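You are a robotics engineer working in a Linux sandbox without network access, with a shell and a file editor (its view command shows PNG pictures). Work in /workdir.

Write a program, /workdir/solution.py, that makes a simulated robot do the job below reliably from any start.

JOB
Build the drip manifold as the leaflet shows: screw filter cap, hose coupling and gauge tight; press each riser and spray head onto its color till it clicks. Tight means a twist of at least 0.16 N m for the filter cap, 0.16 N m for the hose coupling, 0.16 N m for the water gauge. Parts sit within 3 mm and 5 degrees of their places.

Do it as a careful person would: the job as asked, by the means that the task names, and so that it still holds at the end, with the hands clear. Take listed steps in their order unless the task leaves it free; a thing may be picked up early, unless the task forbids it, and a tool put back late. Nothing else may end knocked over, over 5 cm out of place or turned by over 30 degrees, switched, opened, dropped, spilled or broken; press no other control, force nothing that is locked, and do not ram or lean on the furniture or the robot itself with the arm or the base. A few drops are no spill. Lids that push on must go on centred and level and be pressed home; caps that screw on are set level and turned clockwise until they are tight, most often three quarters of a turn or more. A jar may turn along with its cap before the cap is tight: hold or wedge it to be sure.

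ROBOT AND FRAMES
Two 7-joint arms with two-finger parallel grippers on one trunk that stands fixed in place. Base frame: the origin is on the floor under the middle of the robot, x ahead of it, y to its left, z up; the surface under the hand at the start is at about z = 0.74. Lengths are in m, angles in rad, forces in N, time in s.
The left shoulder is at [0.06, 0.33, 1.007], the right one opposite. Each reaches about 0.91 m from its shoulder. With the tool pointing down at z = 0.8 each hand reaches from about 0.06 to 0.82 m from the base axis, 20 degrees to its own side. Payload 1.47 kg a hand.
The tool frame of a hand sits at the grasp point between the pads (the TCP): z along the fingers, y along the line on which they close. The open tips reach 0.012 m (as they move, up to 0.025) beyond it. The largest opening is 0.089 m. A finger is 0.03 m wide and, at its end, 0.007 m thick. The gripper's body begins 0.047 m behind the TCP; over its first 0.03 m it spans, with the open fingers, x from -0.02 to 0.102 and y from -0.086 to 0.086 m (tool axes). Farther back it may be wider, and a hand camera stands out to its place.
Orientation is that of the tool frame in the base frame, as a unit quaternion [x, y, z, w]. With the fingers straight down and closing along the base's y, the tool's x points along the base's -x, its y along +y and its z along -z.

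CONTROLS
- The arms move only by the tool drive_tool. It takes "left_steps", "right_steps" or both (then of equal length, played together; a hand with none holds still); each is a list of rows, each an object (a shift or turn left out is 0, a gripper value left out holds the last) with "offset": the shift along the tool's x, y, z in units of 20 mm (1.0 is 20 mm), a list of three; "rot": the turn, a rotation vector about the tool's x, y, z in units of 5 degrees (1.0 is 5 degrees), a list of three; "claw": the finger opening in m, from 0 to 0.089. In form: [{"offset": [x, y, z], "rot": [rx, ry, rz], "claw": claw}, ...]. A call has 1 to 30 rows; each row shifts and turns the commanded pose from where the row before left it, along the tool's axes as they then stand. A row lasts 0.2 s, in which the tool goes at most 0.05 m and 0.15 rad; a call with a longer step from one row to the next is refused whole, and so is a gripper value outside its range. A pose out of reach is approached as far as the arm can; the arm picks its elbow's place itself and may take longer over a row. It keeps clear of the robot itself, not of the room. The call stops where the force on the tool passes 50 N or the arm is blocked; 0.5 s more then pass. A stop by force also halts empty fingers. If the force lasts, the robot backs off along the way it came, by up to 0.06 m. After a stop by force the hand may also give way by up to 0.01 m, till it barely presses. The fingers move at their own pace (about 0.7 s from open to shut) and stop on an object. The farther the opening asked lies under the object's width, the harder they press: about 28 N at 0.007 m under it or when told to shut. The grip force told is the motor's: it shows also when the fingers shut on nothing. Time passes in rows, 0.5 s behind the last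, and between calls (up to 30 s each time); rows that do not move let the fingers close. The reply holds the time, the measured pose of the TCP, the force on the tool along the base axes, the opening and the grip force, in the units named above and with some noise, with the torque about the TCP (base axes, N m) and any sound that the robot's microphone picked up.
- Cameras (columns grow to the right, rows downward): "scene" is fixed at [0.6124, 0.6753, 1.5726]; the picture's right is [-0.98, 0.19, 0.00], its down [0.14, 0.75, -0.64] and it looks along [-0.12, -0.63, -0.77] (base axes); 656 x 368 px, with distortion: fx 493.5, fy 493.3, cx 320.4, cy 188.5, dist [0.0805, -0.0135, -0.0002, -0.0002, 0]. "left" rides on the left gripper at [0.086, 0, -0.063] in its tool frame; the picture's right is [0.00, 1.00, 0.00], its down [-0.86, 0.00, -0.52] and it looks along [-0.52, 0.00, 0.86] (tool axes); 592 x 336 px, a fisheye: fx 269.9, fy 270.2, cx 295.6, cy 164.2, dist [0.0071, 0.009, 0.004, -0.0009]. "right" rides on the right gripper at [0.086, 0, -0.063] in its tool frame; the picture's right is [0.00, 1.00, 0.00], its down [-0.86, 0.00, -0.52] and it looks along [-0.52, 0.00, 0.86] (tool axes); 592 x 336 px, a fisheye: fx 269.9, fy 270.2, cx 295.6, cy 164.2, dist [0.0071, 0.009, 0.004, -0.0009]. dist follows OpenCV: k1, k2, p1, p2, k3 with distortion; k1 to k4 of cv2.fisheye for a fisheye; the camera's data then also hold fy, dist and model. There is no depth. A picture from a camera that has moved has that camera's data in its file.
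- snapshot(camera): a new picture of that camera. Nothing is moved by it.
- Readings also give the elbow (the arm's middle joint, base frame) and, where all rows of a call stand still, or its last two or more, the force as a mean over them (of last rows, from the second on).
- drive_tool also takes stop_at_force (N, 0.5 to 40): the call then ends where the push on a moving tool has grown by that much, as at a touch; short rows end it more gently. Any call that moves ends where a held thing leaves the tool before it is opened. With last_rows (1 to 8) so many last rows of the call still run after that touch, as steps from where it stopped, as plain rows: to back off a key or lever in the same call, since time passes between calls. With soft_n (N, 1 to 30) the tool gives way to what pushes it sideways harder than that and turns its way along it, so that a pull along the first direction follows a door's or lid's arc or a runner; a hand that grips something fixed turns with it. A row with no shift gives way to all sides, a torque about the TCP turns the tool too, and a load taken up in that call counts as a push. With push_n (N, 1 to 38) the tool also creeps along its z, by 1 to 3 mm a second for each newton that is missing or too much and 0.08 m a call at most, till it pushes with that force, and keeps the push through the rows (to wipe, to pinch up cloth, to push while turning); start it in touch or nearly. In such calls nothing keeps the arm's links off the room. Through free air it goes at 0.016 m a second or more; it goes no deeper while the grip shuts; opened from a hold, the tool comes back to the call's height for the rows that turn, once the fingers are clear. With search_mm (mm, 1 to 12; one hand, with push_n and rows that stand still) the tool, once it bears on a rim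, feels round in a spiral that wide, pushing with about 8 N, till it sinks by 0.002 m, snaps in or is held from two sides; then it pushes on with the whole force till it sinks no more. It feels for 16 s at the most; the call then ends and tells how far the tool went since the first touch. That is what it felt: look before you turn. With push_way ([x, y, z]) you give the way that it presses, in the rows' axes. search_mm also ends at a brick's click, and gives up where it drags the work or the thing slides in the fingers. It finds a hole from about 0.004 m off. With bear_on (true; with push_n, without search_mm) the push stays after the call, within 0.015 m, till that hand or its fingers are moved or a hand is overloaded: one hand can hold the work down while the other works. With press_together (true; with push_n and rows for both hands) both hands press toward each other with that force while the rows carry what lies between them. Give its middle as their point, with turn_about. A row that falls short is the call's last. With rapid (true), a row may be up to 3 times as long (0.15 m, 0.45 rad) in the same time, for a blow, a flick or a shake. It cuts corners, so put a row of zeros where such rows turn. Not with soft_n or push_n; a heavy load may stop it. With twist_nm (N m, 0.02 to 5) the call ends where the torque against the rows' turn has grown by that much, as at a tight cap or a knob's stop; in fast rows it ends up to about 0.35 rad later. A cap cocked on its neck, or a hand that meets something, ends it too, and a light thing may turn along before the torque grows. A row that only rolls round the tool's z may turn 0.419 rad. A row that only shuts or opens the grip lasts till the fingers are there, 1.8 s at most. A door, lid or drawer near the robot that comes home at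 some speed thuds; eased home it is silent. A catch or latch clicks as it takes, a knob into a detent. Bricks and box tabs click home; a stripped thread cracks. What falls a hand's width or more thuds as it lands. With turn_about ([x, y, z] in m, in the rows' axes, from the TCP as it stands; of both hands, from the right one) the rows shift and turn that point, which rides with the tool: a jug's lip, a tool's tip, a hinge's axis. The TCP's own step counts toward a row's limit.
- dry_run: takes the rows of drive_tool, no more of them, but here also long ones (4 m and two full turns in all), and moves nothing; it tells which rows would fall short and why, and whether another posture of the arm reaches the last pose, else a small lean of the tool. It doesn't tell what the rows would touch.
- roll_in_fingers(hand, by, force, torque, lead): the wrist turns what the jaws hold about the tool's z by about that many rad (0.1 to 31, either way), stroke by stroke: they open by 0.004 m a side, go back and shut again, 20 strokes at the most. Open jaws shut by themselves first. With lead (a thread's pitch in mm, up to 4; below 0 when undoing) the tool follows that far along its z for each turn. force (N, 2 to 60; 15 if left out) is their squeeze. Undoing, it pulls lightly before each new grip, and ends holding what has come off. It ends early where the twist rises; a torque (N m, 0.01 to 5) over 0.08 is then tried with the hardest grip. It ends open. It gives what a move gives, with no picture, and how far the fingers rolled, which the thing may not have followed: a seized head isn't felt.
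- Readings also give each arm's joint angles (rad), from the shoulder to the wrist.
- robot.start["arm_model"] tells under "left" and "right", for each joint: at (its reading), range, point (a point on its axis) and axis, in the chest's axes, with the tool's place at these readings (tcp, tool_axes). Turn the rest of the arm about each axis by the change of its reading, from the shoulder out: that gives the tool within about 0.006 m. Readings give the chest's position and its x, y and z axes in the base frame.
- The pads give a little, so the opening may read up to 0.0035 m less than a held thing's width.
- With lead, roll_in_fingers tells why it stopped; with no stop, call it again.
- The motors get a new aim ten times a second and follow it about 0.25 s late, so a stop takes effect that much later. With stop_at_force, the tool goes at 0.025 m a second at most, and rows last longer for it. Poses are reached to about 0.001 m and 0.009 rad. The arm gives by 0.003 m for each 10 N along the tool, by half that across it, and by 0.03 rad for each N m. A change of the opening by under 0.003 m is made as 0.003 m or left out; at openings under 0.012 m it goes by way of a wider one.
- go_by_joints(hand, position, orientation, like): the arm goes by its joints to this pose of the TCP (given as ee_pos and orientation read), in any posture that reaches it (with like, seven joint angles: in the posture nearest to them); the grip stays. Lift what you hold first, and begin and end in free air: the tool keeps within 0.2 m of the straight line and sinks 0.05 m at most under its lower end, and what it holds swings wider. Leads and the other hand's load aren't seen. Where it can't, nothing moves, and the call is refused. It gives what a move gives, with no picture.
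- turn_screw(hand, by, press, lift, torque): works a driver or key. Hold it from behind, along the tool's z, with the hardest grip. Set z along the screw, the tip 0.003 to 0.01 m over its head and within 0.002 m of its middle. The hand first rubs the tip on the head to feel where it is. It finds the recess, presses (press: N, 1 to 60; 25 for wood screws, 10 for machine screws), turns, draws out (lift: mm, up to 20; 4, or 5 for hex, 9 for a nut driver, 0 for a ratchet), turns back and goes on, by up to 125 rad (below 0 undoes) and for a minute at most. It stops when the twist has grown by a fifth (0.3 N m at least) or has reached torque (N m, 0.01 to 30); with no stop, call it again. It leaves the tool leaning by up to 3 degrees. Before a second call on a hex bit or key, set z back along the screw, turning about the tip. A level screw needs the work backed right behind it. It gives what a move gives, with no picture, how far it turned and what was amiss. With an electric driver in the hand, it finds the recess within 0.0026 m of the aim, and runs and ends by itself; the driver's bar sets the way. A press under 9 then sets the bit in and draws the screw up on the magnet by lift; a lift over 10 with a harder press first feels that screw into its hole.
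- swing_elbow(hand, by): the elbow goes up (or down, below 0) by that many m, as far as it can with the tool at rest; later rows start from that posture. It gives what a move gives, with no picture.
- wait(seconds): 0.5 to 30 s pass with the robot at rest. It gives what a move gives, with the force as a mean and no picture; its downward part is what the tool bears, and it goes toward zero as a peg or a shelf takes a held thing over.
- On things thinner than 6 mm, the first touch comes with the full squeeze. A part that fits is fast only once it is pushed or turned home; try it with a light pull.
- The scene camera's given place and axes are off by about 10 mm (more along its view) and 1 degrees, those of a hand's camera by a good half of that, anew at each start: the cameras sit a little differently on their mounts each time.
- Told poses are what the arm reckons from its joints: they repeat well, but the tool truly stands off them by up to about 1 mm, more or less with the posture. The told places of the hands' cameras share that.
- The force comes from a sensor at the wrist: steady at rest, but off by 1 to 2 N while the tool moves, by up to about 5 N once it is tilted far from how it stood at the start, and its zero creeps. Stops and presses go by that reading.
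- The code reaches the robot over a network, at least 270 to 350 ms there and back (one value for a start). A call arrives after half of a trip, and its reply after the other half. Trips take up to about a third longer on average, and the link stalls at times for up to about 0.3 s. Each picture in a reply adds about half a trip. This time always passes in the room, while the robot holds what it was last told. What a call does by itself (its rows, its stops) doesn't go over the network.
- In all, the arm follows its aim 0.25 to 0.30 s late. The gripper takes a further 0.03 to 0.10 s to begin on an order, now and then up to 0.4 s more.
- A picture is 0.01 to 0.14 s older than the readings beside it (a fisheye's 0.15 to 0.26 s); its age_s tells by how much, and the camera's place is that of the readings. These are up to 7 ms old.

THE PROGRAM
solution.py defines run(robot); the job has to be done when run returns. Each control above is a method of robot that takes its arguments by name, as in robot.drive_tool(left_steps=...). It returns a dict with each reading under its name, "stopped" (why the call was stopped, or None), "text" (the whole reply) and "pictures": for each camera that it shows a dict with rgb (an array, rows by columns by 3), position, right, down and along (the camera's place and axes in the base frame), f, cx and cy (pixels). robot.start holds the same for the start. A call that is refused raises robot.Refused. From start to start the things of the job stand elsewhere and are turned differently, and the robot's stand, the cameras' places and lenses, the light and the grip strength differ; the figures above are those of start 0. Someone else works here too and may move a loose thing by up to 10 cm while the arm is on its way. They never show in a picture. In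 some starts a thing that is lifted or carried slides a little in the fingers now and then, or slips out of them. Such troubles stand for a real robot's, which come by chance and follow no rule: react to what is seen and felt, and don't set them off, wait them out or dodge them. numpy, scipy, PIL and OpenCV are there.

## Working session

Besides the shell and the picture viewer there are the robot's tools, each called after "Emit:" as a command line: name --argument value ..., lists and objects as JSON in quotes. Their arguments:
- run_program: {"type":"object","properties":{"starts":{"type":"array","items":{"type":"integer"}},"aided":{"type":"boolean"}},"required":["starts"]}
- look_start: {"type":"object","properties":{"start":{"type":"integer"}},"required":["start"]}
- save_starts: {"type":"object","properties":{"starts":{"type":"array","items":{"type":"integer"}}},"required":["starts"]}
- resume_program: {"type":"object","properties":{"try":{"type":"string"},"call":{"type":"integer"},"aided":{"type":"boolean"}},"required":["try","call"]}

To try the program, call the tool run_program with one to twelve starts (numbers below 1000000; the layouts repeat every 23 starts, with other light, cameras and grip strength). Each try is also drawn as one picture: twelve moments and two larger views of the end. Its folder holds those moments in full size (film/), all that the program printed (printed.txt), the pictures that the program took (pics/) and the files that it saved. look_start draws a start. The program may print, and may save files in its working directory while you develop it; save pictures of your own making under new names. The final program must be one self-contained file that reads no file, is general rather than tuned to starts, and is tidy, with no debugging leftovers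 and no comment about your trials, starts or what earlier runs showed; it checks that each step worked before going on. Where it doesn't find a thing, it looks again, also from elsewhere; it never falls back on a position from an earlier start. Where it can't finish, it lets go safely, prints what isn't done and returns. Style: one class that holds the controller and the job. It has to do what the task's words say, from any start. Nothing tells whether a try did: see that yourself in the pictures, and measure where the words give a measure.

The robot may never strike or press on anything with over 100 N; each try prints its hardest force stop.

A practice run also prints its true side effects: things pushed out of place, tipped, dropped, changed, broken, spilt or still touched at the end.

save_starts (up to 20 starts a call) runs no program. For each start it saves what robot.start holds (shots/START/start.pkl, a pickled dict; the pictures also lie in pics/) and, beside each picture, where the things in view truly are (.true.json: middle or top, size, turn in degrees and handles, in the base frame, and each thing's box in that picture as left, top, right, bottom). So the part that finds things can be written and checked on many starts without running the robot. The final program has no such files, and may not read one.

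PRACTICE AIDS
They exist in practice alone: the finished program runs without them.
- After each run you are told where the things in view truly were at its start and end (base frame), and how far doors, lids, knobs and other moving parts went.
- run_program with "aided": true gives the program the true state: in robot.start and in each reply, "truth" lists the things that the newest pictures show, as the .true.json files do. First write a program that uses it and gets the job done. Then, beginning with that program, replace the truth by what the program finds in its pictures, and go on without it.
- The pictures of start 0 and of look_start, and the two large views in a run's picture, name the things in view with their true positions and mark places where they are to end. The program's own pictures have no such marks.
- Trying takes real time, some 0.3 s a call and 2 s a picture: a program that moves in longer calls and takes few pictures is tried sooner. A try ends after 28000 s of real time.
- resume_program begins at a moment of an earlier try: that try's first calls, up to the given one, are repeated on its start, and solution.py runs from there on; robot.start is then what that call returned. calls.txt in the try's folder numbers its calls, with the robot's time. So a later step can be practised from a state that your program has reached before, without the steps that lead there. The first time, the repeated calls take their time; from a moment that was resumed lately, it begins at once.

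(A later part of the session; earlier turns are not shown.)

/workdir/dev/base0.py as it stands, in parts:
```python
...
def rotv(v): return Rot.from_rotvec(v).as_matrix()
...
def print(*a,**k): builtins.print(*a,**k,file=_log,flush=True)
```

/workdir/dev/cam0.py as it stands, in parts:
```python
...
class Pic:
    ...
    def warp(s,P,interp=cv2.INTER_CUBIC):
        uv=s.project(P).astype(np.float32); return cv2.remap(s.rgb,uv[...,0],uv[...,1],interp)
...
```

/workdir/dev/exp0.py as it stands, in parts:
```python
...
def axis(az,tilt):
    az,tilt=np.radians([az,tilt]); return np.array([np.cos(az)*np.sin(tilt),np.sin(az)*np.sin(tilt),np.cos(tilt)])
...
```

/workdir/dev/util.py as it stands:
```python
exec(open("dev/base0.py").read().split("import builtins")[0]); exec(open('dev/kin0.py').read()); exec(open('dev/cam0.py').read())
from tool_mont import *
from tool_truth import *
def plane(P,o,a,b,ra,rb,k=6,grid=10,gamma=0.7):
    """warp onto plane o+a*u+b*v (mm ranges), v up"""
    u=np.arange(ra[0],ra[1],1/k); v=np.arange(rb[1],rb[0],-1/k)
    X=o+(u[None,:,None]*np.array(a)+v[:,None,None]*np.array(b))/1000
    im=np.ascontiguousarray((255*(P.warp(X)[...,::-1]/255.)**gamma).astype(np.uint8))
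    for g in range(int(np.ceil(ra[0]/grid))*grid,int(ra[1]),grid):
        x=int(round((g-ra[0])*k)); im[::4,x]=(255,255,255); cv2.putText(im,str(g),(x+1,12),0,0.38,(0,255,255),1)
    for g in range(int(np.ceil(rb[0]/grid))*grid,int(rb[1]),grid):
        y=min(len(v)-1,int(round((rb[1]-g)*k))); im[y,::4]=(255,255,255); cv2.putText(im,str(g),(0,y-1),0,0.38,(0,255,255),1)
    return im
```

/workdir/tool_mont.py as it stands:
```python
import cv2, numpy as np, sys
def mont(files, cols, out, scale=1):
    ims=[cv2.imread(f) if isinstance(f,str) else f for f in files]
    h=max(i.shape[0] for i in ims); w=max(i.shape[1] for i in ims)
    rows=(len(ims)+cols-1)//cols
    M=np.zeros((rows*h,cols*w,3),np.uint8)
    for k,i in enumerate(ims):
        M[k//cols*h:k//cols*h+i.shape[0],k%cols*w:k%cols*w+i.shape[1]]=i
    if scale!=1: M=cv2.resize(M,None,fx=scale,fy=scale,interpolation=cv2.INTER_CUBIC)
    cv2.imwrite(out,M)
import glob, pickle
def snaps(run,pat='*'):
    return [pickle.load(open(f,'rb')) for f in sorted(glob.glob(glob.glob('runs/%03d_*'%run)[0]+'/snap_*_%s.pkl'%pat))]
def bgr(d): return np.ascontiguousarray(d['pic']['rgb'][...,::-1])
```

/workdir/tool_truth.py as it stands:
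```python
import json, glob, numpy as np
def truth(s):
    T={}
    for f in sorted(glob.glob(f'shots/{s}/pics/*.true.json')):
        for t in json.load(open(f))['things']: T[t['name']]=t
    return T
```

```bash
cd /workdir; for d in runs/013*; do echo $d; tail -n +30 $d/log.txt | grep -v "^   dq\|^claw\|drip mani" | sed 's/drive_tool right//; s/TRUTH//; s/{}//' | cut -c1-190; done
```

```text
runs/013_start13
gj right [ 0.604 -0.076  0.938] err [-0.4 -0.1  0.3] [ 0.19 -0.17  0.  ] t 44.1 [0.445, 0.452, -0.007, 1.527, -0.003, 1.145, -2.173] [ 0.46  0.46 -0.02  1.52  0.    1.15 -2.18] None
   yellow riser [0.605, -0.077, 0.831] -84.0 0 [0.79, 0.871] 
   yellow spray head [0.47, -0.189, 0.748] 15.0 90 [0.74, 0.757] 
gj right [ 0.471 -0.189  0.966] err [0.2 0.3 0.1] [-0.1  -0.13 -0.07] t 48.8 [0.412, -0.112, -0.077, 2.168, -0.01, 1.082, 0.079] [ 0.39 -0.11 -0.06  2.17 -0.01  1.08  0.08] None
go right t 52.0 [ 470.8 -188.5   55.2] e [-0.6  0.1 -0.3] [-0.1 -0.   0.1] F [-0.1, -0.1, -0.4] T [0.01, -0.02, 0.0] w 0.0297 0.1 j7 0.056 
go right t 55.2 [ 471.8 -188.9   24.9] e [ 0.4 -0.3  2.4] [0.  0.  0.1] F [-0.4, 0.0, -0.1] T [0.0, -0.05, 0.01] w 0.0297 0.1 j7 0.047 ["stopped in row 7 (right hand): the force on the tool 
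go right t 56.3 [ 471.5 -189.    25.9] e [-0.3 -0.1 -0.5] [-0.1 -0.1  0. ] F [-0.4, 0.2, 0.0] T [-0.04, -0.05, 0.01] w 0.0297 0.0 j7 0.047 
go right t 60.9 [ 471.4 -188.9  226.5] e [-0.4  0.   0.1] [-0.1 -0.   0. ] F [-0.1, -0.4, -0.3] T [0.05, -0.01, 0.0] w 0.0168 28.0 j7 0.075 
   yellow spray head [0.47, -0.189, 0.949] -97.0 90 [0.941, 0.958] 
in hand [-12.07496926   0.          17.37823868]
gj right [ 0.588 -0.08   0.957] err [-0.4 -0.1  0.3] [-0.14 -0.26  0.05] t 67.4 [1.775, 1.703, -1.449, 2.487, 0.161, -0.916, 1.602] [ 0.69  0.66 -0.07  2.33  0.44 -1.41 -0.03] None
go right t 68.7 [587.9 -80.4 157. ] e [-0.1  0.  -0.1] [ 0.  -0.1  0.1] F [-0.6, -0.3, -0.3] T [0.01, -0.03, 0.04] w 0.0168 27.7 j7 1.518 
go right t 70.3 [587.5 -80.7 147.1] e [-0.5 -0.3  0. ] [ 0. -0.  0.] F [-0.1, -0.1, -0.2] T [0.0, -0.02, 0.01] w 0.0168 27.7 j7 1.487 
   yellow spray head [0.605, -0.077, 0.886] -169.0 0 [0.875, 0.896] 
   yellow riser [0.605, -0.077, 0.831] -84.0 0 [0.79, 0.871] 
 t 73.9 [587.6 -79.9 141.4] e [-0.4  0.5 -5.7] [ 0.1 -0.4 -0. ] F [-0.6, 0.2, 4.2] T [0.03, -0.14, 0.0] w 0.0168 27.4 j7 1.485 
   yellow spray head [0.605, -0.077, 0.88] -169.0 0 [0.869, 0.891] 
 t 76.8 [587.7 -80.  140.5] e [ 0.1 -0.1 -0.9] [ 0.1 -0.3  0.1] F [-1.2, -0.2, 7.9] T [0.04, -0.17, 0.01] w 0.0168 28.2 j7 1.484 
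   yellow spray head [0.605, -0.077, 0.879] -169.0 1 [0.868, 0.89] 
gj right [ 0.548 -0.08   0.94 ] err [-0.5 -0.1  0.1] [-0.07 -0.09 -0.09] t 81.0 [1.883, 1.574, -1.285, 2.587, 0.374, -0.93, 1.379] [ 1.9   1.63 -1.31  2.59  0.33 -0.92  1.46] None
   yellow spray head [0.605, -0.077, 0.879] -169.0 1 [0.868, 0.89] 
gj right [ 0.605 -0.077  0.98 ] err [ 0.  -0.3  0.1] [-0.14 -0.08 -0.13] t 87.6 [0.394, 0.449, 0.054, 1.407, -0.028, 1.286, -2.164] [ 0.4   0.45  0.05  1.41 -0.02  1.29 -2.17] None
go right t 90.5 [605.3 -77.1 179.9] e [ 0.3 -0.1 -0.1] [-0.1 -0.2 -0.1] F [0.0, -0.1, -0.5] T [0.01, 0.0, 0.0] w 0.0 22.7 j7 -2.159 
 t 93.5 [605.4 -76.2 173.3] e [ 0.4  0.8 -6.7] [ 0.  -0.7 -0.2] F [-0.6, -1.2, 10.5] T [0.02, 0.01, 0.0] w 0.0 22.0 j7 -2.157 
   yellow spray head [0.605, -0.076, 0.879] -169.0 2 [0.867, 0.89] 
 t 97.0 [605.2 -77.2 167.3] e [-0.2 -1.  -6. ] [0.3 0.1 0. ] F [0.0, -0.7, 34.3] T [-0.02, 0.06, 0.01] w 0.0 21.8 j7 -2.159 ['heard: snap']
   yellow spray head [0.605, -0.077, 0.873] -169.0 0 [0.862, 0.883] 
gj right [ 0.605 -0.077  0.947] err [-0.1  0.  -1.2] [-0.08  0.14 -0.11] t 99.7 [0.374, 0.456, 0.079, 1.496, -0.037, 1.182, -2.157] [ 0.38  0.45  0.07  1.5  -0.03  1.18 -2.16] None
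go right t 101.5 [605.7 -77.1 227.8] e [0.5 0.1 0.5] [-0.1  0.1 -0.1] F [0.1, -0.4, -0.2] T [0.05, 0.01, -0.01] w 0.0 22.9 j7 -2.157 
   yellow spray head [0.605, -0.077, 0.873] -169.0 0 [0.862, 0.884] 
   green spray head [0.482, 0.01, 0.748] 5.0 90 [0.74, 0.757] 
gj right [0.488 0.011 0.968] err [-0.  -0.2 -0.2] [-0.02 -0.12 -0.05] t 106.9 [0.644, 0.384, -0.012, 1.517, 0.096, 1.391, 0.522] [0.63 0.38 0.   1.51 0.09 1.39 0.52] None
go right t 110.3 [487.6  10.9  57.9] e [-0.2  0.4  0.3] [-0.  -0.   0.1] F [0.0, 0.3, -0.2] T [-0.04, 0.0, 0.01] w 0.03 0.0 j7 0.487 
go right t 113.5 [487.8  10.6  27. ] e [-0.   0.1  2.4] [-0.  -0.   0.1] F [-0.3, -0.2, -0.1] T [0.0, -0.01, 0.0] w 0.03 0.1 j7 0.482 ["stopped in row 7 (right hand): the force on the tool c
go right t 114.6 [487.6  10.7  28.1] e [-0.2  0.1 -0.4] [ 0.  -0.1  0. ] F [-0.5, -0.3, -0.4] T [0.05, -0.07, -0.01] w 0.03 0.1 j7 0.482 
go right t 119.1 [487.6  10.3 228.9] e [-0.2 -0.3  0.4] [0. 0. 0.] F [-0.2, -0.1, -0.2] T [0.02, -0.02, -0.01] w 0.0168 28.4 j7 0.527 
   green spray head [0.482, 0.01, 0.949] 92.0 90 [0.94, 0.958] 
in hand [-12.41243138   0.          21.98808108]
gj right [ 0.586 -0.118  0.976] err [ 0.2 -0.4  0.4] [0.01 0.2  0.26] t 125.0 [-0.08, 0.503, 0.703, 2.468, 0.415, -1.257, -0.407] [ 0.52  0.4   0.03  2.49  0.39 -1.17 -0.11] None
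go right t 126.4 [ 585.9 -117.9  176.5] e [ 0.  -0.1  0.5] [0.  0.1 0.3] F [-0.1, -0.1, -0.4] T [0.0, -0.07, 0.01] w 0.0168 28.0 j7 -0.407 
go right t 128.2 [ 585.8 -117.8  166.7] e [-0.1  0.   0.7] [0.  0.2 0.3] F [-0.5, -0.2, -0.5] T [0.01, -0.08, 0.01] w 0.0168 27.9 j7 -0.407 
   green spray head [0.605, -0.114, 0.902] -169.0 0 [0.891, 0.912] 
   green riser [0.605, -0.114, 0.838] -84.0 0 [0.79, 0.886] 
 t 131.7 [ 585.4 -117.6  160. ] e [-0.5  0.2 -6. ] [ 0.1 -0.2  0.2] F [-1.2, -0.2, 3.9] T [0.01, -0.14, -0.06] w 0.0168 27.5 j7 -0.405 
   green spray head [0.605, -0.114, 0.895] -169.0 0 [0.884, 0.906] 
 t 134.3 [ 585.5 -117.5  159. ] e [ 0.1  0.1 -1. ] [-0.  -0.5 -0.1] F [-0.7, 0.1, 7.3] T [0.03, -0.21, -0.07] w 0.0168 28.1 j7 -0.405 
   green spray head [0.605, -0.114, 0.894] -169.0 1 [0.883, 0.905] 
 t 136.9 [ 585.  -117.5  157.2] e [-0.5  0.  -1.8] [ 0.3 -1.4 -0. ] F [-0.3, -0.1, 14.6] T [0.06, -0.33, -0.01] w 0.0168 27.6 j7 -0.401 
   green spray head [0.604, -0.114, 0.893] -169.0 2 [0.882, 0.904] 
 t 139.7 [ 585.  -117.5  144.6] e [  0.    0.  -12.6] [ 0.4 -1.1 -0. ] F [0.0, -0.5, 22.2] T [0.08, -0.43, 0.0] w 0.0168 28.0 j7 -0.394 ['heard: snap']
   green spray head [0.605, -0.114, 0.888] -170.0 1 [0.877, 0.899] 
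gj right [ 0.545 -0.118  0.944] err [-0.4  0.1 -0.3] [0.01 0.   0.16] t 144.4 [0.033, 0.632, 0.62, 2.536, 0.374, -1.517, -0.349] [-0.    0.65  0.66  2.53  0.37 -1.52 -0.38] None
   green spray head [0.605, -0.114, 0.888] -170.0 0 [0.877, 0.899] 
gj right [ 0.605 -0.114  0.98 ] err [-0.1  0.1 -0.2] [ 0.03  0.11 -0.02] t 149.9 [0.421, 0.393, -0.056, 1.489, 0.024, 1.26, -2.255] [ 0.44  0.39 -0.08  1.49  0.03  1.26 -2.26] None
go right t 152.8 [ 604.9 -113.7  195. ] e [-0.1  0.3  0. ] [ 0.   0.1 -0. ] F [-0.5, -0.3, -0.6] T [0.04, -0.07, 0.0] w 0.0 22.7 j7 -2.253 
 t 155.7 [ 605.3 -113.3  182.6] e [  0.3   0.7 -12.4] [-0.3 -0.2 -0. ] F [-0.8, 0.0, 10.0] T [-0.04, 0.0, 0.0] w 0.0 22.3 j7 -2.246 
   green spray head [0.605, -0.113, 0.888] -170.0 0 [0.877, 0.899] 
 t 159.1 [ 605.  -114.   182.1] e [-0.3 -0.7 -0.5] [ 0.7 -0.3  0. ] F [-1.0, 0.1, 34.6] T [0.04, -0.01, -0.01] w 0.0 21.6 j7 -2.258 
   green spray head [0.605, -0.114, 0.888] -170.0 0 [0.877, 0.898] 
gj right [ 0.605 -0.114  0.962] err [-0.4 -0.2 -0.7] [0.14 0.08 0.  ] t 161.7 [0.398, 0.389, -0.028, 1.55, 0.017, 1.192, -2.251] [ 0.41  0.39 -0.04  1.55  0.02  1.19 -2.25] None
go right t 163.7 [ 604.6 -114.   242. ] e [-0.4  0.  -0.1] [0.1 0.1 0. ] F [0.0, 0.0, -0.7] T [0.0, -0.01, 0.0] w 0.0 22.3 j7 -2.251 
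   green spray head [0.605, -0.114, 0.888] -170.0 0 [0.877, 0.898] 
runs/013_start36
gj right [ 0.604 -0.075  0.938] err [ 0.5 -0.7  0.5] [ 0.11 -0.03 -0.  ] t 46.6 [0.443, 0.469, -0.009, 1.492, 0.005, 1.182, -2.182] [ 0.46  0.47 -0.02  1.49  0.01  1.18 -2.18] None
   yellow riser [0.604, -0.077, 0.831] -83.0 0 [0.79, 0.871] 
   yellow spray head [0.47, -0.189, 0.748] 15.0 90 [0.74, 0.757] 
gj right [ 0.471 -0.189  0.966] err [-0.3 -0.1 -0.1] [ 0.01 -0.11  0.06] t 51.5 [0.447, -0.112, -0.112, 2.169, -0.014, 1.082, 0.08] [ 0.39 -0.11 -0.06  2.17 -0.01  1.08  0.08] None
go right t 54.5 [ 471.3 -188.6   55.4] e [-0.1  0.  -0.1] [-0.1  0.1  0.1] F [0.4, -0.1, 0.3] T [0.02, 0.05, 0.0] w 0.0295 0.2 j7 0.045 
go right t 57.7 [ 471.5 -188.9   25.3] e [ 0.1 -0.3  2.8] [0.  0.  0.2] F [-0.3, -0.3, 0.6] T [0.03, -0.01, 0.0] w 0.0295 0.1 j7 0.031 ["stopped in row 7 (right hand): the force on the tool 
go right t 58.8 [ 471.5 -188.6   26.1] e [ 0.   0.3 -0.7] [ 0.   0.  -0.1] F [0.1, -0.2, -0.1] T [0.03, 0.01, 0.0] w 0.0295 0.0 j7 0.033 
go right t 63.0 [ 471. -189.  227.] e [-0.5 -0.1  0.2] [-0.1 -0.  -0.1] F [0.1, -0.2, -0.3] T [0.02, 0.01, -0.01] w 0.0168 27.8 j7 0.075 
   yellow spray head [0.47, -0.189, 0.949] -78.0 90 [0.941, 0.958] 
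in hand [-12.05235504   0.          17.6       ]
gj right [ 0.588 -0.08   0.957] err [-0.5  0.2 -0.2] [ 0.   -0.   -0.11] t 69.2 [1.777, 1.691, -1.449, 2.487, 0.152, -0.913, 1.6] [ 0.69  0.66 -0.07  2.33  0.44 -1.41 -0.03] None
go right t 70.5 [588.1 -80.5 156.6] e [-0.1 -0.  -0.5] [ 0.  -0.  -0.1] F [0.0, -1.9, -1.8] T [0.04, -0.25, 0.28] w 0.0168 27.8 j7 1.52 
go right t 72.1 [588.  -80.8 147.2] e [-0.2 -0.3  0.1] [ 0.  -0.  -0.1] F [0.2, -2.1, -2.0] T [0.05, -0.28, 0.3] w 0.0168 28.3 j7 1.485 
   yellow spray head [0.605, -0.078, 0.886] -169.0 0 [0.875, 0.896] 
   yellow riser [0.604, -0.077, 0.831] -83.0 0 [0.79, 0.871] 
 t 75.3 [587.3 -79.9 139.9] e [-0.9  0.6 -7.2] [ 0.2 -0.2 -0.1] F [-0.7, -1.6, 4.4] T [0.07, -0.34, 0.31] w 0.0168 27.6 j7 1.48 
   yellow spray head [0.605, -0.077, 0.879] -169.0 0 [0.868, 0.89] 
 t 77.9 [587.2 -79.9 138.6] e [-0.1  0.  -1.3] [ 0.2 -0.3 -0. ] F [-0.9, -2.1, 7.1] T [0.07, -0.4, 0.35] w 0.0168 27.7 j7 1.478 
   yellow spray head [0.604, -0.077, 0.878] -169.0 1 [0.867, 0.888] 
gj right [ 0.547 -0.08   0.939] err [-0.4 -0.2  0.1] [-0.01  0.08  0.01] t 82.0 [1.885, 1.573, -1.279, 2.587, 0.379, -0.927, 1.377] [ 1.9   1.63 -1.3   2.59  0.34 -0.91  1.45] None
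   yellow spray head [0.604, -0.077, 0.878] -169.0 1 [0.867, 0.888] 
gj right [ 0.604 -0.077  0.98 ] err [-0.3 -0.3  0.2] [ 0.08 -0.14 -0.13] t 88.1 [0.398, 0.442, 0.047, 1.417, -0.021, 1.281, -2.169] [ 0.4   0.44  0.05  1.41 -0.02  1.29 -2.17] None
go right t 91.0 [604.3 -77.2 180.5] e [ 0.3 -0.2  0.5] [ 0.1 -0.1 -0.1] F [-0.1, -0.4, 0.2] T [0.06, -0.03, 0.0] w 0.0 22.6 j7 -2.164 
 t 93.9 [604.5 -76.8 172.1] e [ 0.5  0.2 -7.9] [ 0.1 -0.5 -0.3] F [-0.2, -0.9, 9.0] T [0.02, 0.03, -0.01] w 0.0 21.7 j7 -2.161 
   yellow spray head [0.605, -0.076, 0.877] -169.0 1 [0.866, 0.888] 
 t 97.3 [604.1 -77.5 167.5] e [-0.4 -0.7 -4.6] [ 0.5 -0.6  0.1] F [-0.4, -0.5, 33.7] T [0.09, 0.07, -0.01] w 0.0 22.1 j7 -2.162 ['heard: snap']
   yellow spray head [0.604, -0.077, 0.873] -169.0 0 [0.862, 0.883] 
gj right [ 0.604 -0.078  0.948] err [ 0.1  0.3 -1.1] [ 0.08 -0.14 -0.  ] t 100.0 [0.377, 0.438, 0.072, 1.524, -0.031, 1.155, -2.162] [ 0.38  0.44  0.06  1.52 -0.03  1.16 -2.16] None
go right t 101.8 [604.3 -76.8 226.9] e [ 0.2  0.7 -0.6] [ 0.1 -0.1 -0. ] F [0.1, -0.3, -0.3] T [0.05, 0.01, 0.0] w 0.0 23.1 j7 -2.162 
   yellow spray head [0.604, -0.077, 0.873] -169.0 0 [0.862, 0.884] 
   green spray head [0.482, 0.01, 0.748] 5.0 90 [0.74, 0.757] 
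gj right [0.488 0.011 0.968] err [-0.1  0.1 -0. ] [ 0.09 -0.   -0.06] t 107.0 [0.649, 0.384, -0.021, 1.515, 0.101, 1.393, 0.518] [0.63 0.38 0.   1.51 0.09 1.39 0.52] None
go right t 110.3 [487.4  10.6  57.6] e [-0.4  0.1 -0. ] [ 0.1  0.1 -0.1] F [-0.4, -0.3, 0.6] T [0.07, -0.09, -0.01] w 0.03 0.1 j7 0.482 
go right t 113.4 [487.2  10.4  27.6] e [-0.6 -0.1  3. ] [ 0.1 -0.  -0.1] F [-0.2, -0.3, 0.8] T [0.06, -0.09, -0.01] w 0.03 0.0 j7 0.476 ["stopped in row 7 (right hand): the force on the tool
go right t 114.5 [488.   11.1  28.4] e [ 0.8  0.7 -0.7] [0. 0. 0.] F [-0.2, -0.2, 0.3] T [0.03, -0.04, -0.01] w 0.03 0.0 j7 0.476 
go right t 118.7 [487.    9.9 228. ] e [-0.2 -0.5 -1.1] [-0.   0.1 -0. ] F [-0.1, -0.2, 0.3] T [0.04, -0.03, -0.01] w 0.0173 27.8 j7 0.525 
   green spray head [0.482, 0.01, 0.948] 90.0 90 [0.939, 0.956] 
in hand [-12.695514     0.          23.45722935]
gj right [ 0.585 -0.118  0.977] err [-0.2 -0.6 -0.2] [0.08 0.12 0.01] t 124.5 [-0.075, 0.504, 0.702, 2.47, 0.419, -1.265, -0.405] [ 0.52  0.39  0.03  2.5   0.39 -1.17 -0.11] None
go right t 125.8 [ 585.2 -117.9  176.7] e [0.2 0.2 0.1] [ 0.1 -0.   0. ] F [0.4, -1.7, -2.2] T [0.09, -0.3, 0.26] w 0.0173 28.1 j7 -0.403 
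go right t 127.4 [ 585.  -117.7  166.7] e [-0.   0.4  0.1] [0.1 0.1 0. ] F [0.4, -2.0, -1.7] T [0.09, -0.24, 0.3] w 0.0173 27.7 j7 -0.403 
   green spray head [0.605, -0.114, 0.901] -169.0 0 [0.89, 0.912] 
   green riser [0.604, -0.114, 0.838] -83.0 0 [0.79, 0.886] 
 t 130.5 [ 584.1 -117.6  159.7] e [-0.9  0.5 -6.9] [ 0.2 -0.4 -0.1] F [-1.5, -2.3, 4.4] T [0.1, -0.33, 0.26] w 0.0173 27.4 j7 -0.4 
   green spray head [0.604, -0.114, 0.895] -169.0 1 [0.884, 0.905] 
 t 133.1 [ 583.8 -117.6  159.1] e [-0.3  0.  -0.6] [ 0.2 -0.6  0.1] F [-0.7, -1.8, 8.4] T [0.12, -0.43, 0.28] w 0.0173 28.2 j7 -0.398 
   green spray head [0.604, -0.114, 0.894] -169.0 1 [0.883, 0.905] 
 t 135.8 [ 583.8 -117.5  157.3] e [ 0.   0.1 -1.8] [ 0.1 -0.9 -0. ] F [-0.4, -1.8, 15.2] T [0.15, -0.62, 0.27] w 0.0168 28.4 j7 -0.398 
   green spray head [0.604, -0.114, 0.893] -170.0 2 [0.882, 0.904] 
 t 138.5 [ 583.7 -117.3  143.1] e [ -0.1   0.2 -14.2] [ 0.3 -1.2 -0.3] F [0.5, -2.4, 21.9] T [0.17, -0.76, 0.29] w 0.0168 27.5 j7 -0.394 ['heard: snap']
   green spray head [0.604, -0.114, 0.888] -170.0 0 [0.877, 0.898] 
gj right [ 0.541 -0.118  0.928] err [0.  0.  0.1] [-0.01  0.25  0.17] t 142.2 [0.014, 0.651, 0.648, 2.548, 0.396, -1.494, -0.37] [ 0.01  0.66  0.66  2.54  0.39 -1.51 -0.38] None
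   green spray head [0.604, -0.114, 0.888] -170.0 0 [0.877, 0.898] 
gj right [ 0.604 -0.114  0.98 ] err [ 0.1 -0.4  0.4] [ 0.22 -0.06 -0.13] t 147.5 [0.428, 0.387, -0.063, 1.496, 0.028, 1.257, -2.255] [ 0.44  0.39 -0.08  1.5   0.03  1.26 -2.26] None
go right t 150.3 [ 604.3 -114.1  194. ] e [ 0.3 -0.1 -1. ] [ 0.1  0.1 -0.2] F [-0.1, -0.6, 0.1] T [0.09, -0.02, 0.0] w 0.0 22.2 j7 -2.255 
 t 153.2 [ 603.6 -114.   183. ] e [ -0.4   0.  -12. ] [ 0.  -0.4 -0.3] F [-0.5, -0.8, 9.3] T [0.0, 0.03, 0.01] w 0.0 21.3 j7 -2.25 
   green spray head [0.605, -0.113, 0.888] -170.0 1 [0.877, 0.899] 
 t 156.6 [ 603.1 -114.7  182.4] e [-0.5 -0.7 -0.6] [ 0.2 -0.5  0.5] F [-0.6, -1.2, 34.4] T [0.02, 0.02, -0.03] w 0.0 22.6 j7 -2.258 
   green spray head [0.605, -0.114, 0.887] -170.0 0 [0.877, 0.898] 
gj right [ 0.603 -0.115  0.962] err [-0.6 -0.6 -1.1] [-0.05  0.25  0.  ] t 159.2 [0.407, 0.379, -0.037, 1.566, 0.014, 1.185, -2.253] [ 0.42  0.38 -0.05  1.56  0.02  1.18 -2.25] None
go right t 161.1 [ 602.8 -114.6  243.4] e [-0.3  0.1  1. ] [0.  0.1 0. ] F [0.0, -0.2, -0.2] T [0.03, 0.0, 0.0] w 0.0 23.0 j7 -2.251 
   green spray head [0.605, -0.114, 0.888] -170.0 0 [0.877, 0.898] 
```

```bash
cd /workdir
cat > /tmp/a.py <<'E'
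exec(open('dev/util.py').read())
S=snaps(5); print([(i,d['tag'],d['hand']) for i,d in enumerate(S)])
mont([bgr(d) for d in S[-9:]],3,'v/a.png',1.0)
E
./py /tmp/a.py; ls runs/013_start13 runs/013_start13/film | head -40
```

```text
[(0, 'cal', 'right'), (1, 'cal', 'right'), (2, 'cal', 'right'), (3, 'cal', 'right'), (4, 'cal', 'right'), (5, 'cal', 'right'), (6, 'cal', 'right'), (7, 'cal', 'right'), (8, 'cal', 'right'), (9, 'cal', 'right'), (10, 'man', 'right'), (11, 'man', 'right'), (12, 'man', 'right'), (13, 'man', 'right'), (14, 'side', 'right'), (15, 'side', 'right'), (16, 'side', 'right'), (17, 'w60', 'right'), (18, 'w40', 'right'), (19, 'w20', 'right'), (20, 'w0', 'right'), (21, 'grip', 'left'), (22, 'grip', 'left'), (23, 'grip', 'left'), (24, 'grip', 'left'), (25, 'grip', 'left'), (26, 'grip', 'left')]
runs/013_start13:
calls.txt
film
film.png
log.txt
pics
printed.txt
snap_000_h.pkl
snap_001_h.pkl
snap_002_h.pkl
snap_003_h.pkl
snap_004_h.pkl
snap_005_h.pkl
snap_006_h.pkl
snap_007_h.pkl
snap_008_h.pkl
snap_009_h.pkl
snap_010_h.pkl
snap_011_h.pkl
snap_012_h.pkl
snap_013_h.pkl
solution.py

runs/013_start13/film:
00_0s.png
01_23s.png
02_36s.png
03_52s.png
04_67s.png
05_81s.png
06_94s.png
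07_108s.png
08_126s.png
09_137s.png
10_153s.png
11_164s.png
```

View /workdir/v/a.png

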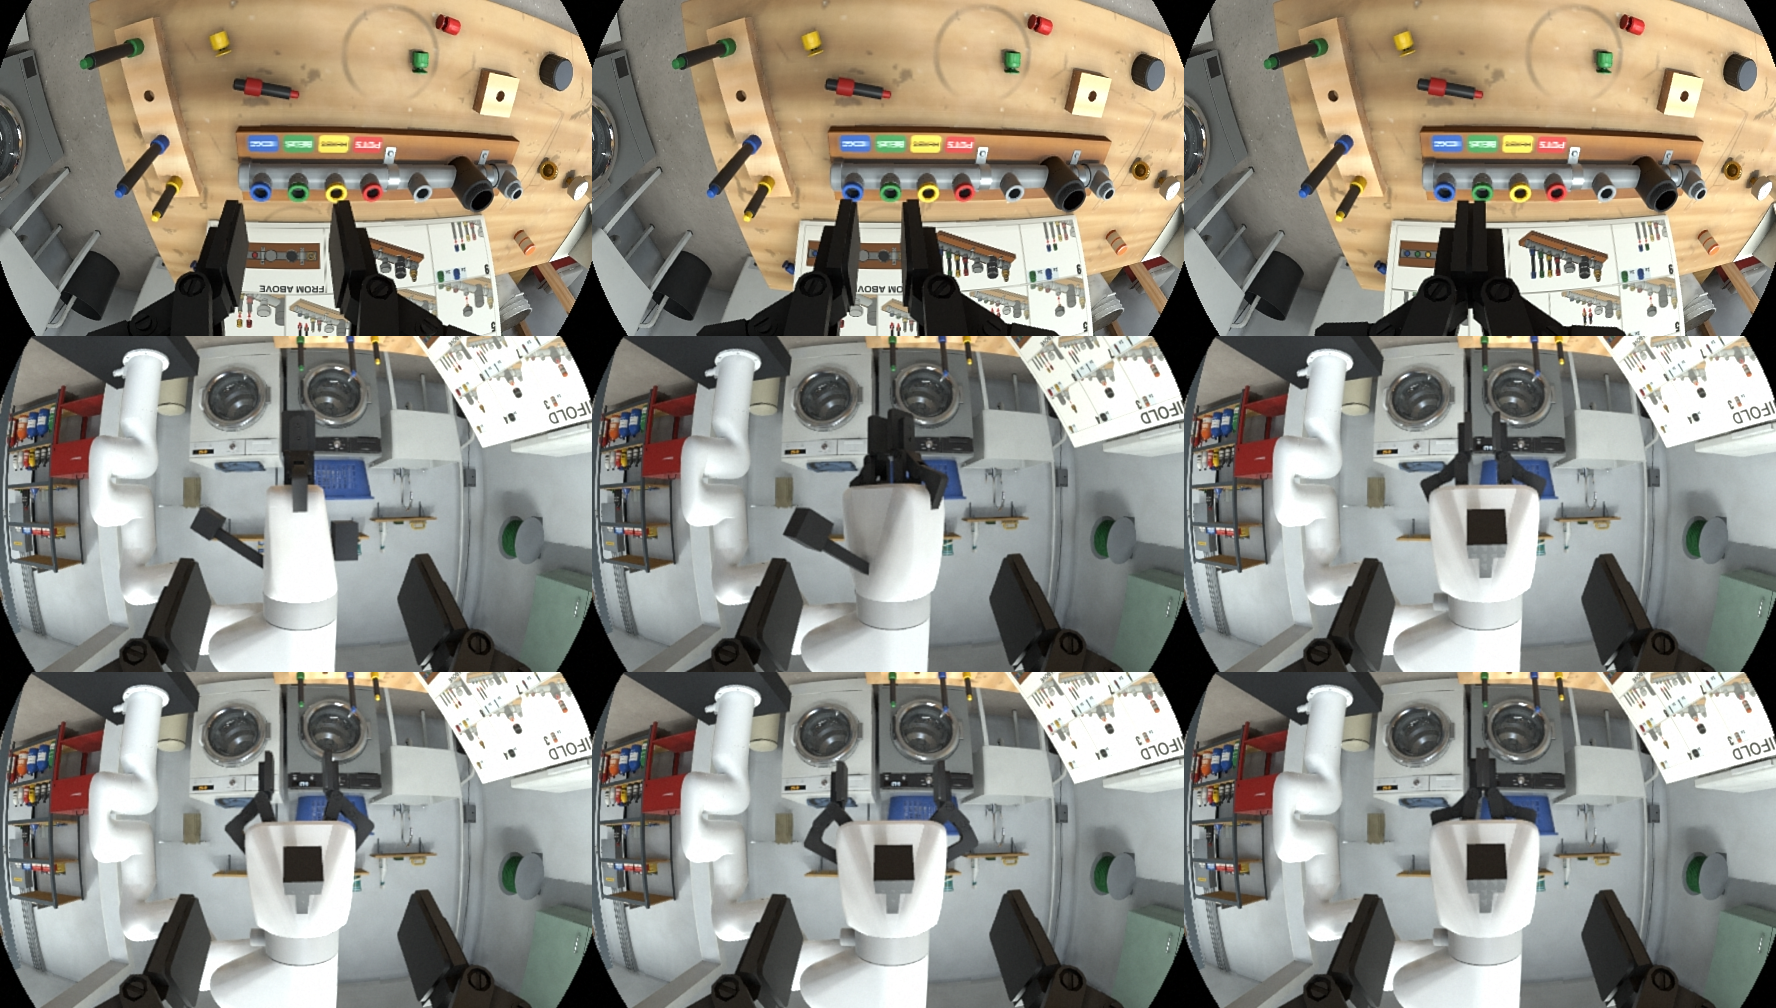

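View /workdir/runs/013_start13/film.png

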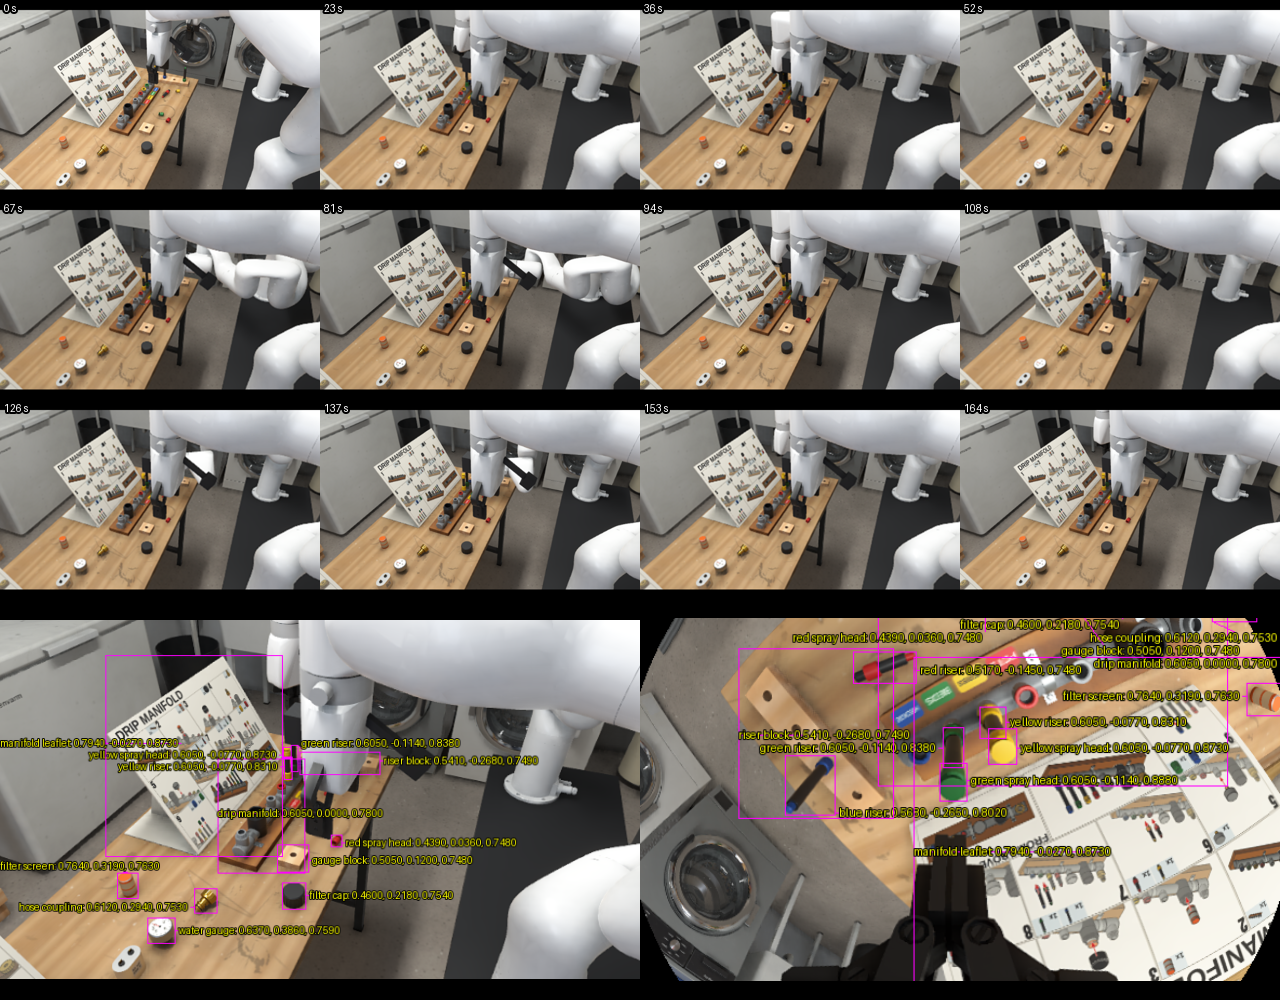

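```bash
cd /workdir; cat > /tmp/a.py <<'E'
exec(open('dev/util.py').read())
S=snaps(5); ims=[]
for i in (21,24,26):
    d=S[i]; L=d['last']; p=np.array(L['right_ee_pos']); R=Rot.from_quat(L['right_orientation']).as_matrix()
    P=Pic(d['pic'],np.load('/tmp/m13l.npy')); print(i,(R.T@(P.p-p)*1000).round(),L['right_width'])
    a=R[:,0] if i==21 else R[:,1]
    ims.append(plane(P,p,a,-R[:,2],(-120,120),(-40,230),k=2.4,grid=20))
mont(ims,3,'v/a.png',1.0)
E
./py /tmp/a.py
```

```text
21 [  3. 263. -58.] 0.0199
24 [263.  -3. -56.] 0.0501
26 [263.  -3. -59.] 0.0
```

View /workdir/v/a.png

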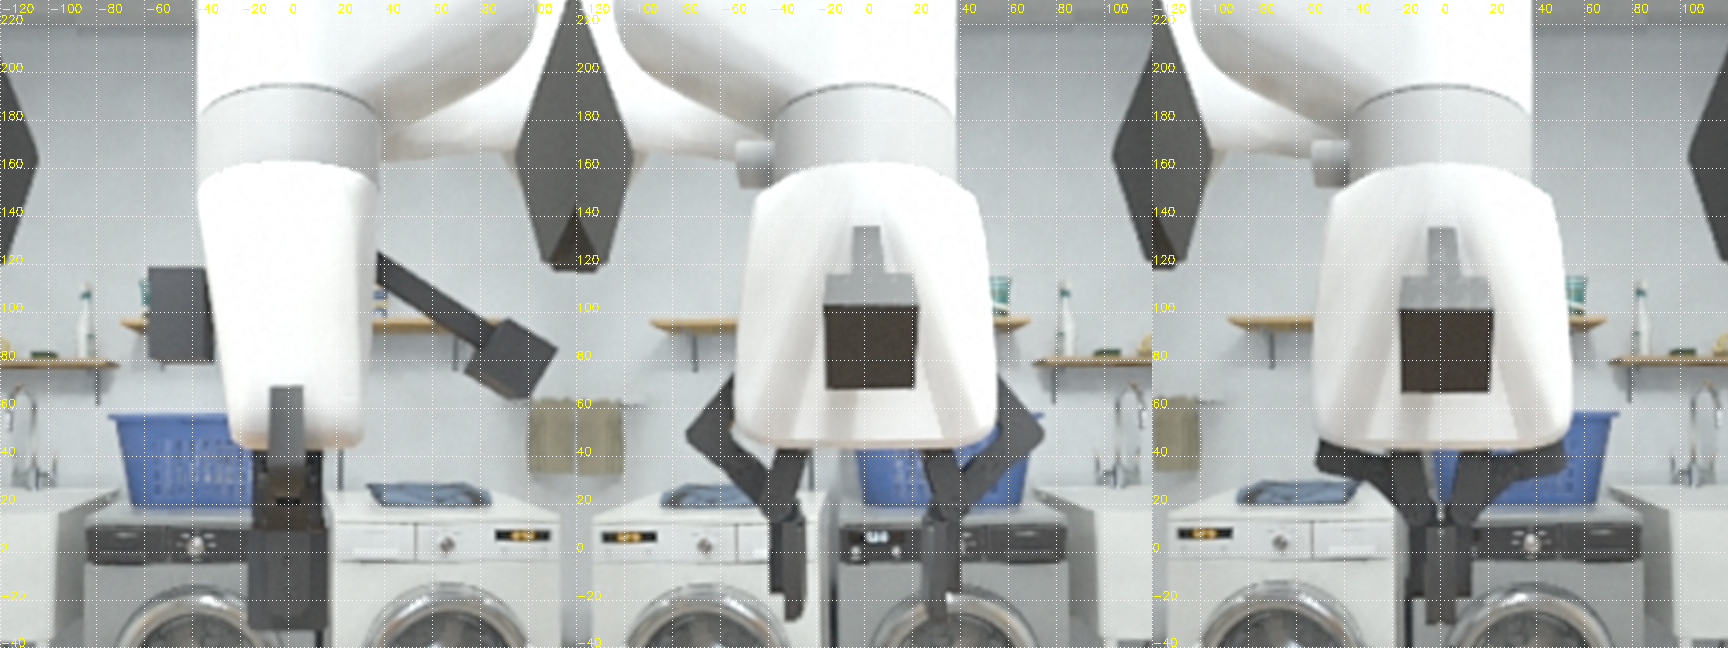

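```bash
cd /workdir
cat > /tmp/a.py <<'E'
exec(open('dev/util.py').read())
np.set_printoptions(linewidth=200,suppress=True)
for s in range(0,26):
    st=pickle.load(open(f'shots/{s}/start.pkl','rb')); T=truth(s)
    m=T['drip manifold']; M=rotv([0,0,np.radians(m['yaw'])]); o=np.array([*m['centre'][:2],0.74])
    out=[]
    for c in ('left','right'):
        P=Pic(st['pictures'][c])
        g=np.stack(np.meshgrid(np.linspace(-.3,.2,50),np.linspace(-.2,-.06,15),[0.]),-1).reshape(1,-1,3)
        w=np.median(P.warp(o+g@M.T,cv2.INTER_NEAREST)[0],axis=0)
        gr=cv2.cvtColor(P.rgb,cv2.COLOR_RGB2GRAY).astype(np.float32)
        noise=np.median(np.abs(cv2.Laplacian(gr,-1))[40:200,150:450])
        out.append(f'{w.astype(int)} {np.round(w/w[1],2)[[0,2]]} n{noise:.0f}')
    def rel(n):
        t=T.get(n); 
        return None if t is None else (np.round((np.array(t['centre'])-o)@M*1000)[:2].astype(int).tolist(),int((t['yaw']-m['yaw']+180)%360-180))
    print(s,*out,rel('gauge block'),rel('riser block'),rel('manifold leaflet'))
E
./py /tmp/a.py; ls runs/013_start13/pics | head -4; cat runs/013_start13/pics/*right.json | head -c 700; head -2 runs/011_start13/log.txt | tail -1 | cut -c1-600
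```

```text
0 [211 180 140] [1.17 0.78] n3 [232 194 151] [1.19 0.78] n5 ([-96, -137], 0) ([276, -57], -6) ([9, 156], 0)
1 [230 188 136] [1.22 0.72] n3 [234 187 135] [1.25 0.72] n3 ([-105, -127], 0) ([243, -110], -3) None
2 [249 204 157] [1.22 0.77] n5 [208 174 137] [1.2  0.79] n4 ([-91, -123], 5) ([239, -40], 4) None
3 [220 177 134] [1.24 0.76] n4 [194 162 127] [1.2  0.78] n2 ([-114, -94], 0) ([262, 2], 10) None
4 [211 183 144] [1.15 0.79] n4 [220 184 144] [1.2  0.78] n4 ([-111, -122], -1) ([253, -72], 2) None
5 [202 173 140] [1.17 0.81] n5 [206 175 143] [1.18 0.82] n5 ([-89, -136], 1) ([277, -64], 1) ([11, 160], 1)
6 [255 232 160] [1.1  0.69] n3 [254 217 164] [1.17 0.76] n4 ([-87, -142], 28) ([276, -66], -2) None
7 [217 176 126] [1.23 0.72] n4 [222 182 133] [1.22 0.73] n3 ([-105, -127], 0) ([289, -93], 6) None
8 [242 202 151] [1.2  0.75] n4 [210 176 134] [1.19 0.76] n4 ([-58, -114], -2) ([348, -20], -10) None
9 [238 200 153] [1.19 0.76] n4 [232 193 149] [1.2  0.77] n3 ([-123, -101], 2) ([242, -38], -3) None
10 [221 178 133] [1.24 0.75] n5 [247 216 167] [1.14 0.77] n5 ([-141, -118], -1) ([227, -59], -1) ([-31, 175], -1)
11 [253 213 162] [1.19 0.76] n3 [240 206 155] [1.17 0.75] n3 ([-105, -127], 0) ([294, -92], 12) ([10, 167], 1)
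12 [229 182 132] [1.26 0.73] n5 [226 184 138] [1.23 0.75] n3 ([-139, -124], 0) ([228, -59], 0) None
13 [218 184 137] [1.18 0.75] n4 [236 202 155] [1.17 0.77] n4 ([-119, -100], 0) ([269, -63], 5) ([28, 189], 0)
14 [248 195 143] [1.27 0.74] n3 [250 207 160] [1.21 0.77] n4 ([-105, -127], 0) ([289, -56], -5) None
15 [192 159 123] [1.21 0.77] n5 [216 184 144] [1.17 0.78] n4 ([-65, -121], 5) ([302, -50], 4) None
16 [224 188 144] [1.19 0.76] n3 [254 218 167] [1.17 0.77] n3 ([-134, -104], -17) ([258, 25], -4) None
17 [190 159 116] [1.19 0.73] n4 [224 190 141] [1.18 0.74] n3 ([-141, -134], 2) ([241, -98], -2) None
18 [230 196 153] [1.17 0.78] n5 [213 192 152] [1.11 0.79] n4 ([-105, -127], 0) ([249, -56], -4) None
19 [213 174 131] [1.22 0.75] n2 [201 160 120] [1.26 0.75] n5 ([-128, -111], 2) ([247, -49], 8) None
20 [230 184 141] [1.25 0.77] n3 [255 231 177] [1.1  0.77] n3 ([-136, -130], 1) ([230, -59], 1) None
21 [222 183 135] [1.21 0.74] n4 [209 175 132] [1.19 0.75] n5 ([-103, -134], 1) ([263, -68], -1) ([12, 165], 1)
22 [224 187 139] [1.2  0.74] n3 [231 196 150] [1.18 0.77] n4 ([-82, -108], 4) ([283, 19], 7) ([10, 180], 3)
23 [226 187 145] [1.21 0.78] n3 [189 160 129] [1.18 0.81] n3 ([-96, -137], 0) ([276, -57], -6) ([9, 156], 0)
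24 [229 193 145] [1.19 0.75] n5 [251 201 149] [1.25 0.74] n3 ([-105, -127], 0) None None
25 [202 170 133] [1.19 0.78] n6 [211 182 146] [1.16 0.8 ] n3 ([-91, -123], 5) ([239, -40], 4) None
000_left.json
000_left.png
000_right.json
000_right.png
{"position": [0.3343, -0.1931, 1.1221], "right": [0.0003, 1.0, 0.0007], "down": [0.8553, -0.0007, 0.5182], "along": [0.5182, 0.0004, -0.8553], "f": 269.9, "cx": 295.6, "cy": 164.2, "fy": 270.2, "dist": [0.0071, 0.009, 0.004, -0.0009], "model": "fisheye", "age_s": 0.237}{"position": [0.5546, -0.1662, 0.8581], "right": [0.258, -0.9661, 0.0008], "down": [-0.828, -0.2206, 0.5155], "along": [-0.4979, -0.1337, -0.8569], "f": 269.9, "cx": 295.6, "cy": 164.2, "fy": 270.2, "dist": [0.0071, 0.009, 0.004, -0.0009], "model": "fisheye", "age_s": 0.218}{"position": [0.555, -0.166, 0.8287], "right": [0.2578, -0.9662, 0.0006], "down": [-0.8283, -0.2207, 0.515], "along": [-0.4975, -0.1333, -0.8572], "f": 269right hand would fall short: row 2 (row 2: the arm is stretched; short by 0.512 m and 0.0 rad; no clear posture reaches the last pose from here)
```

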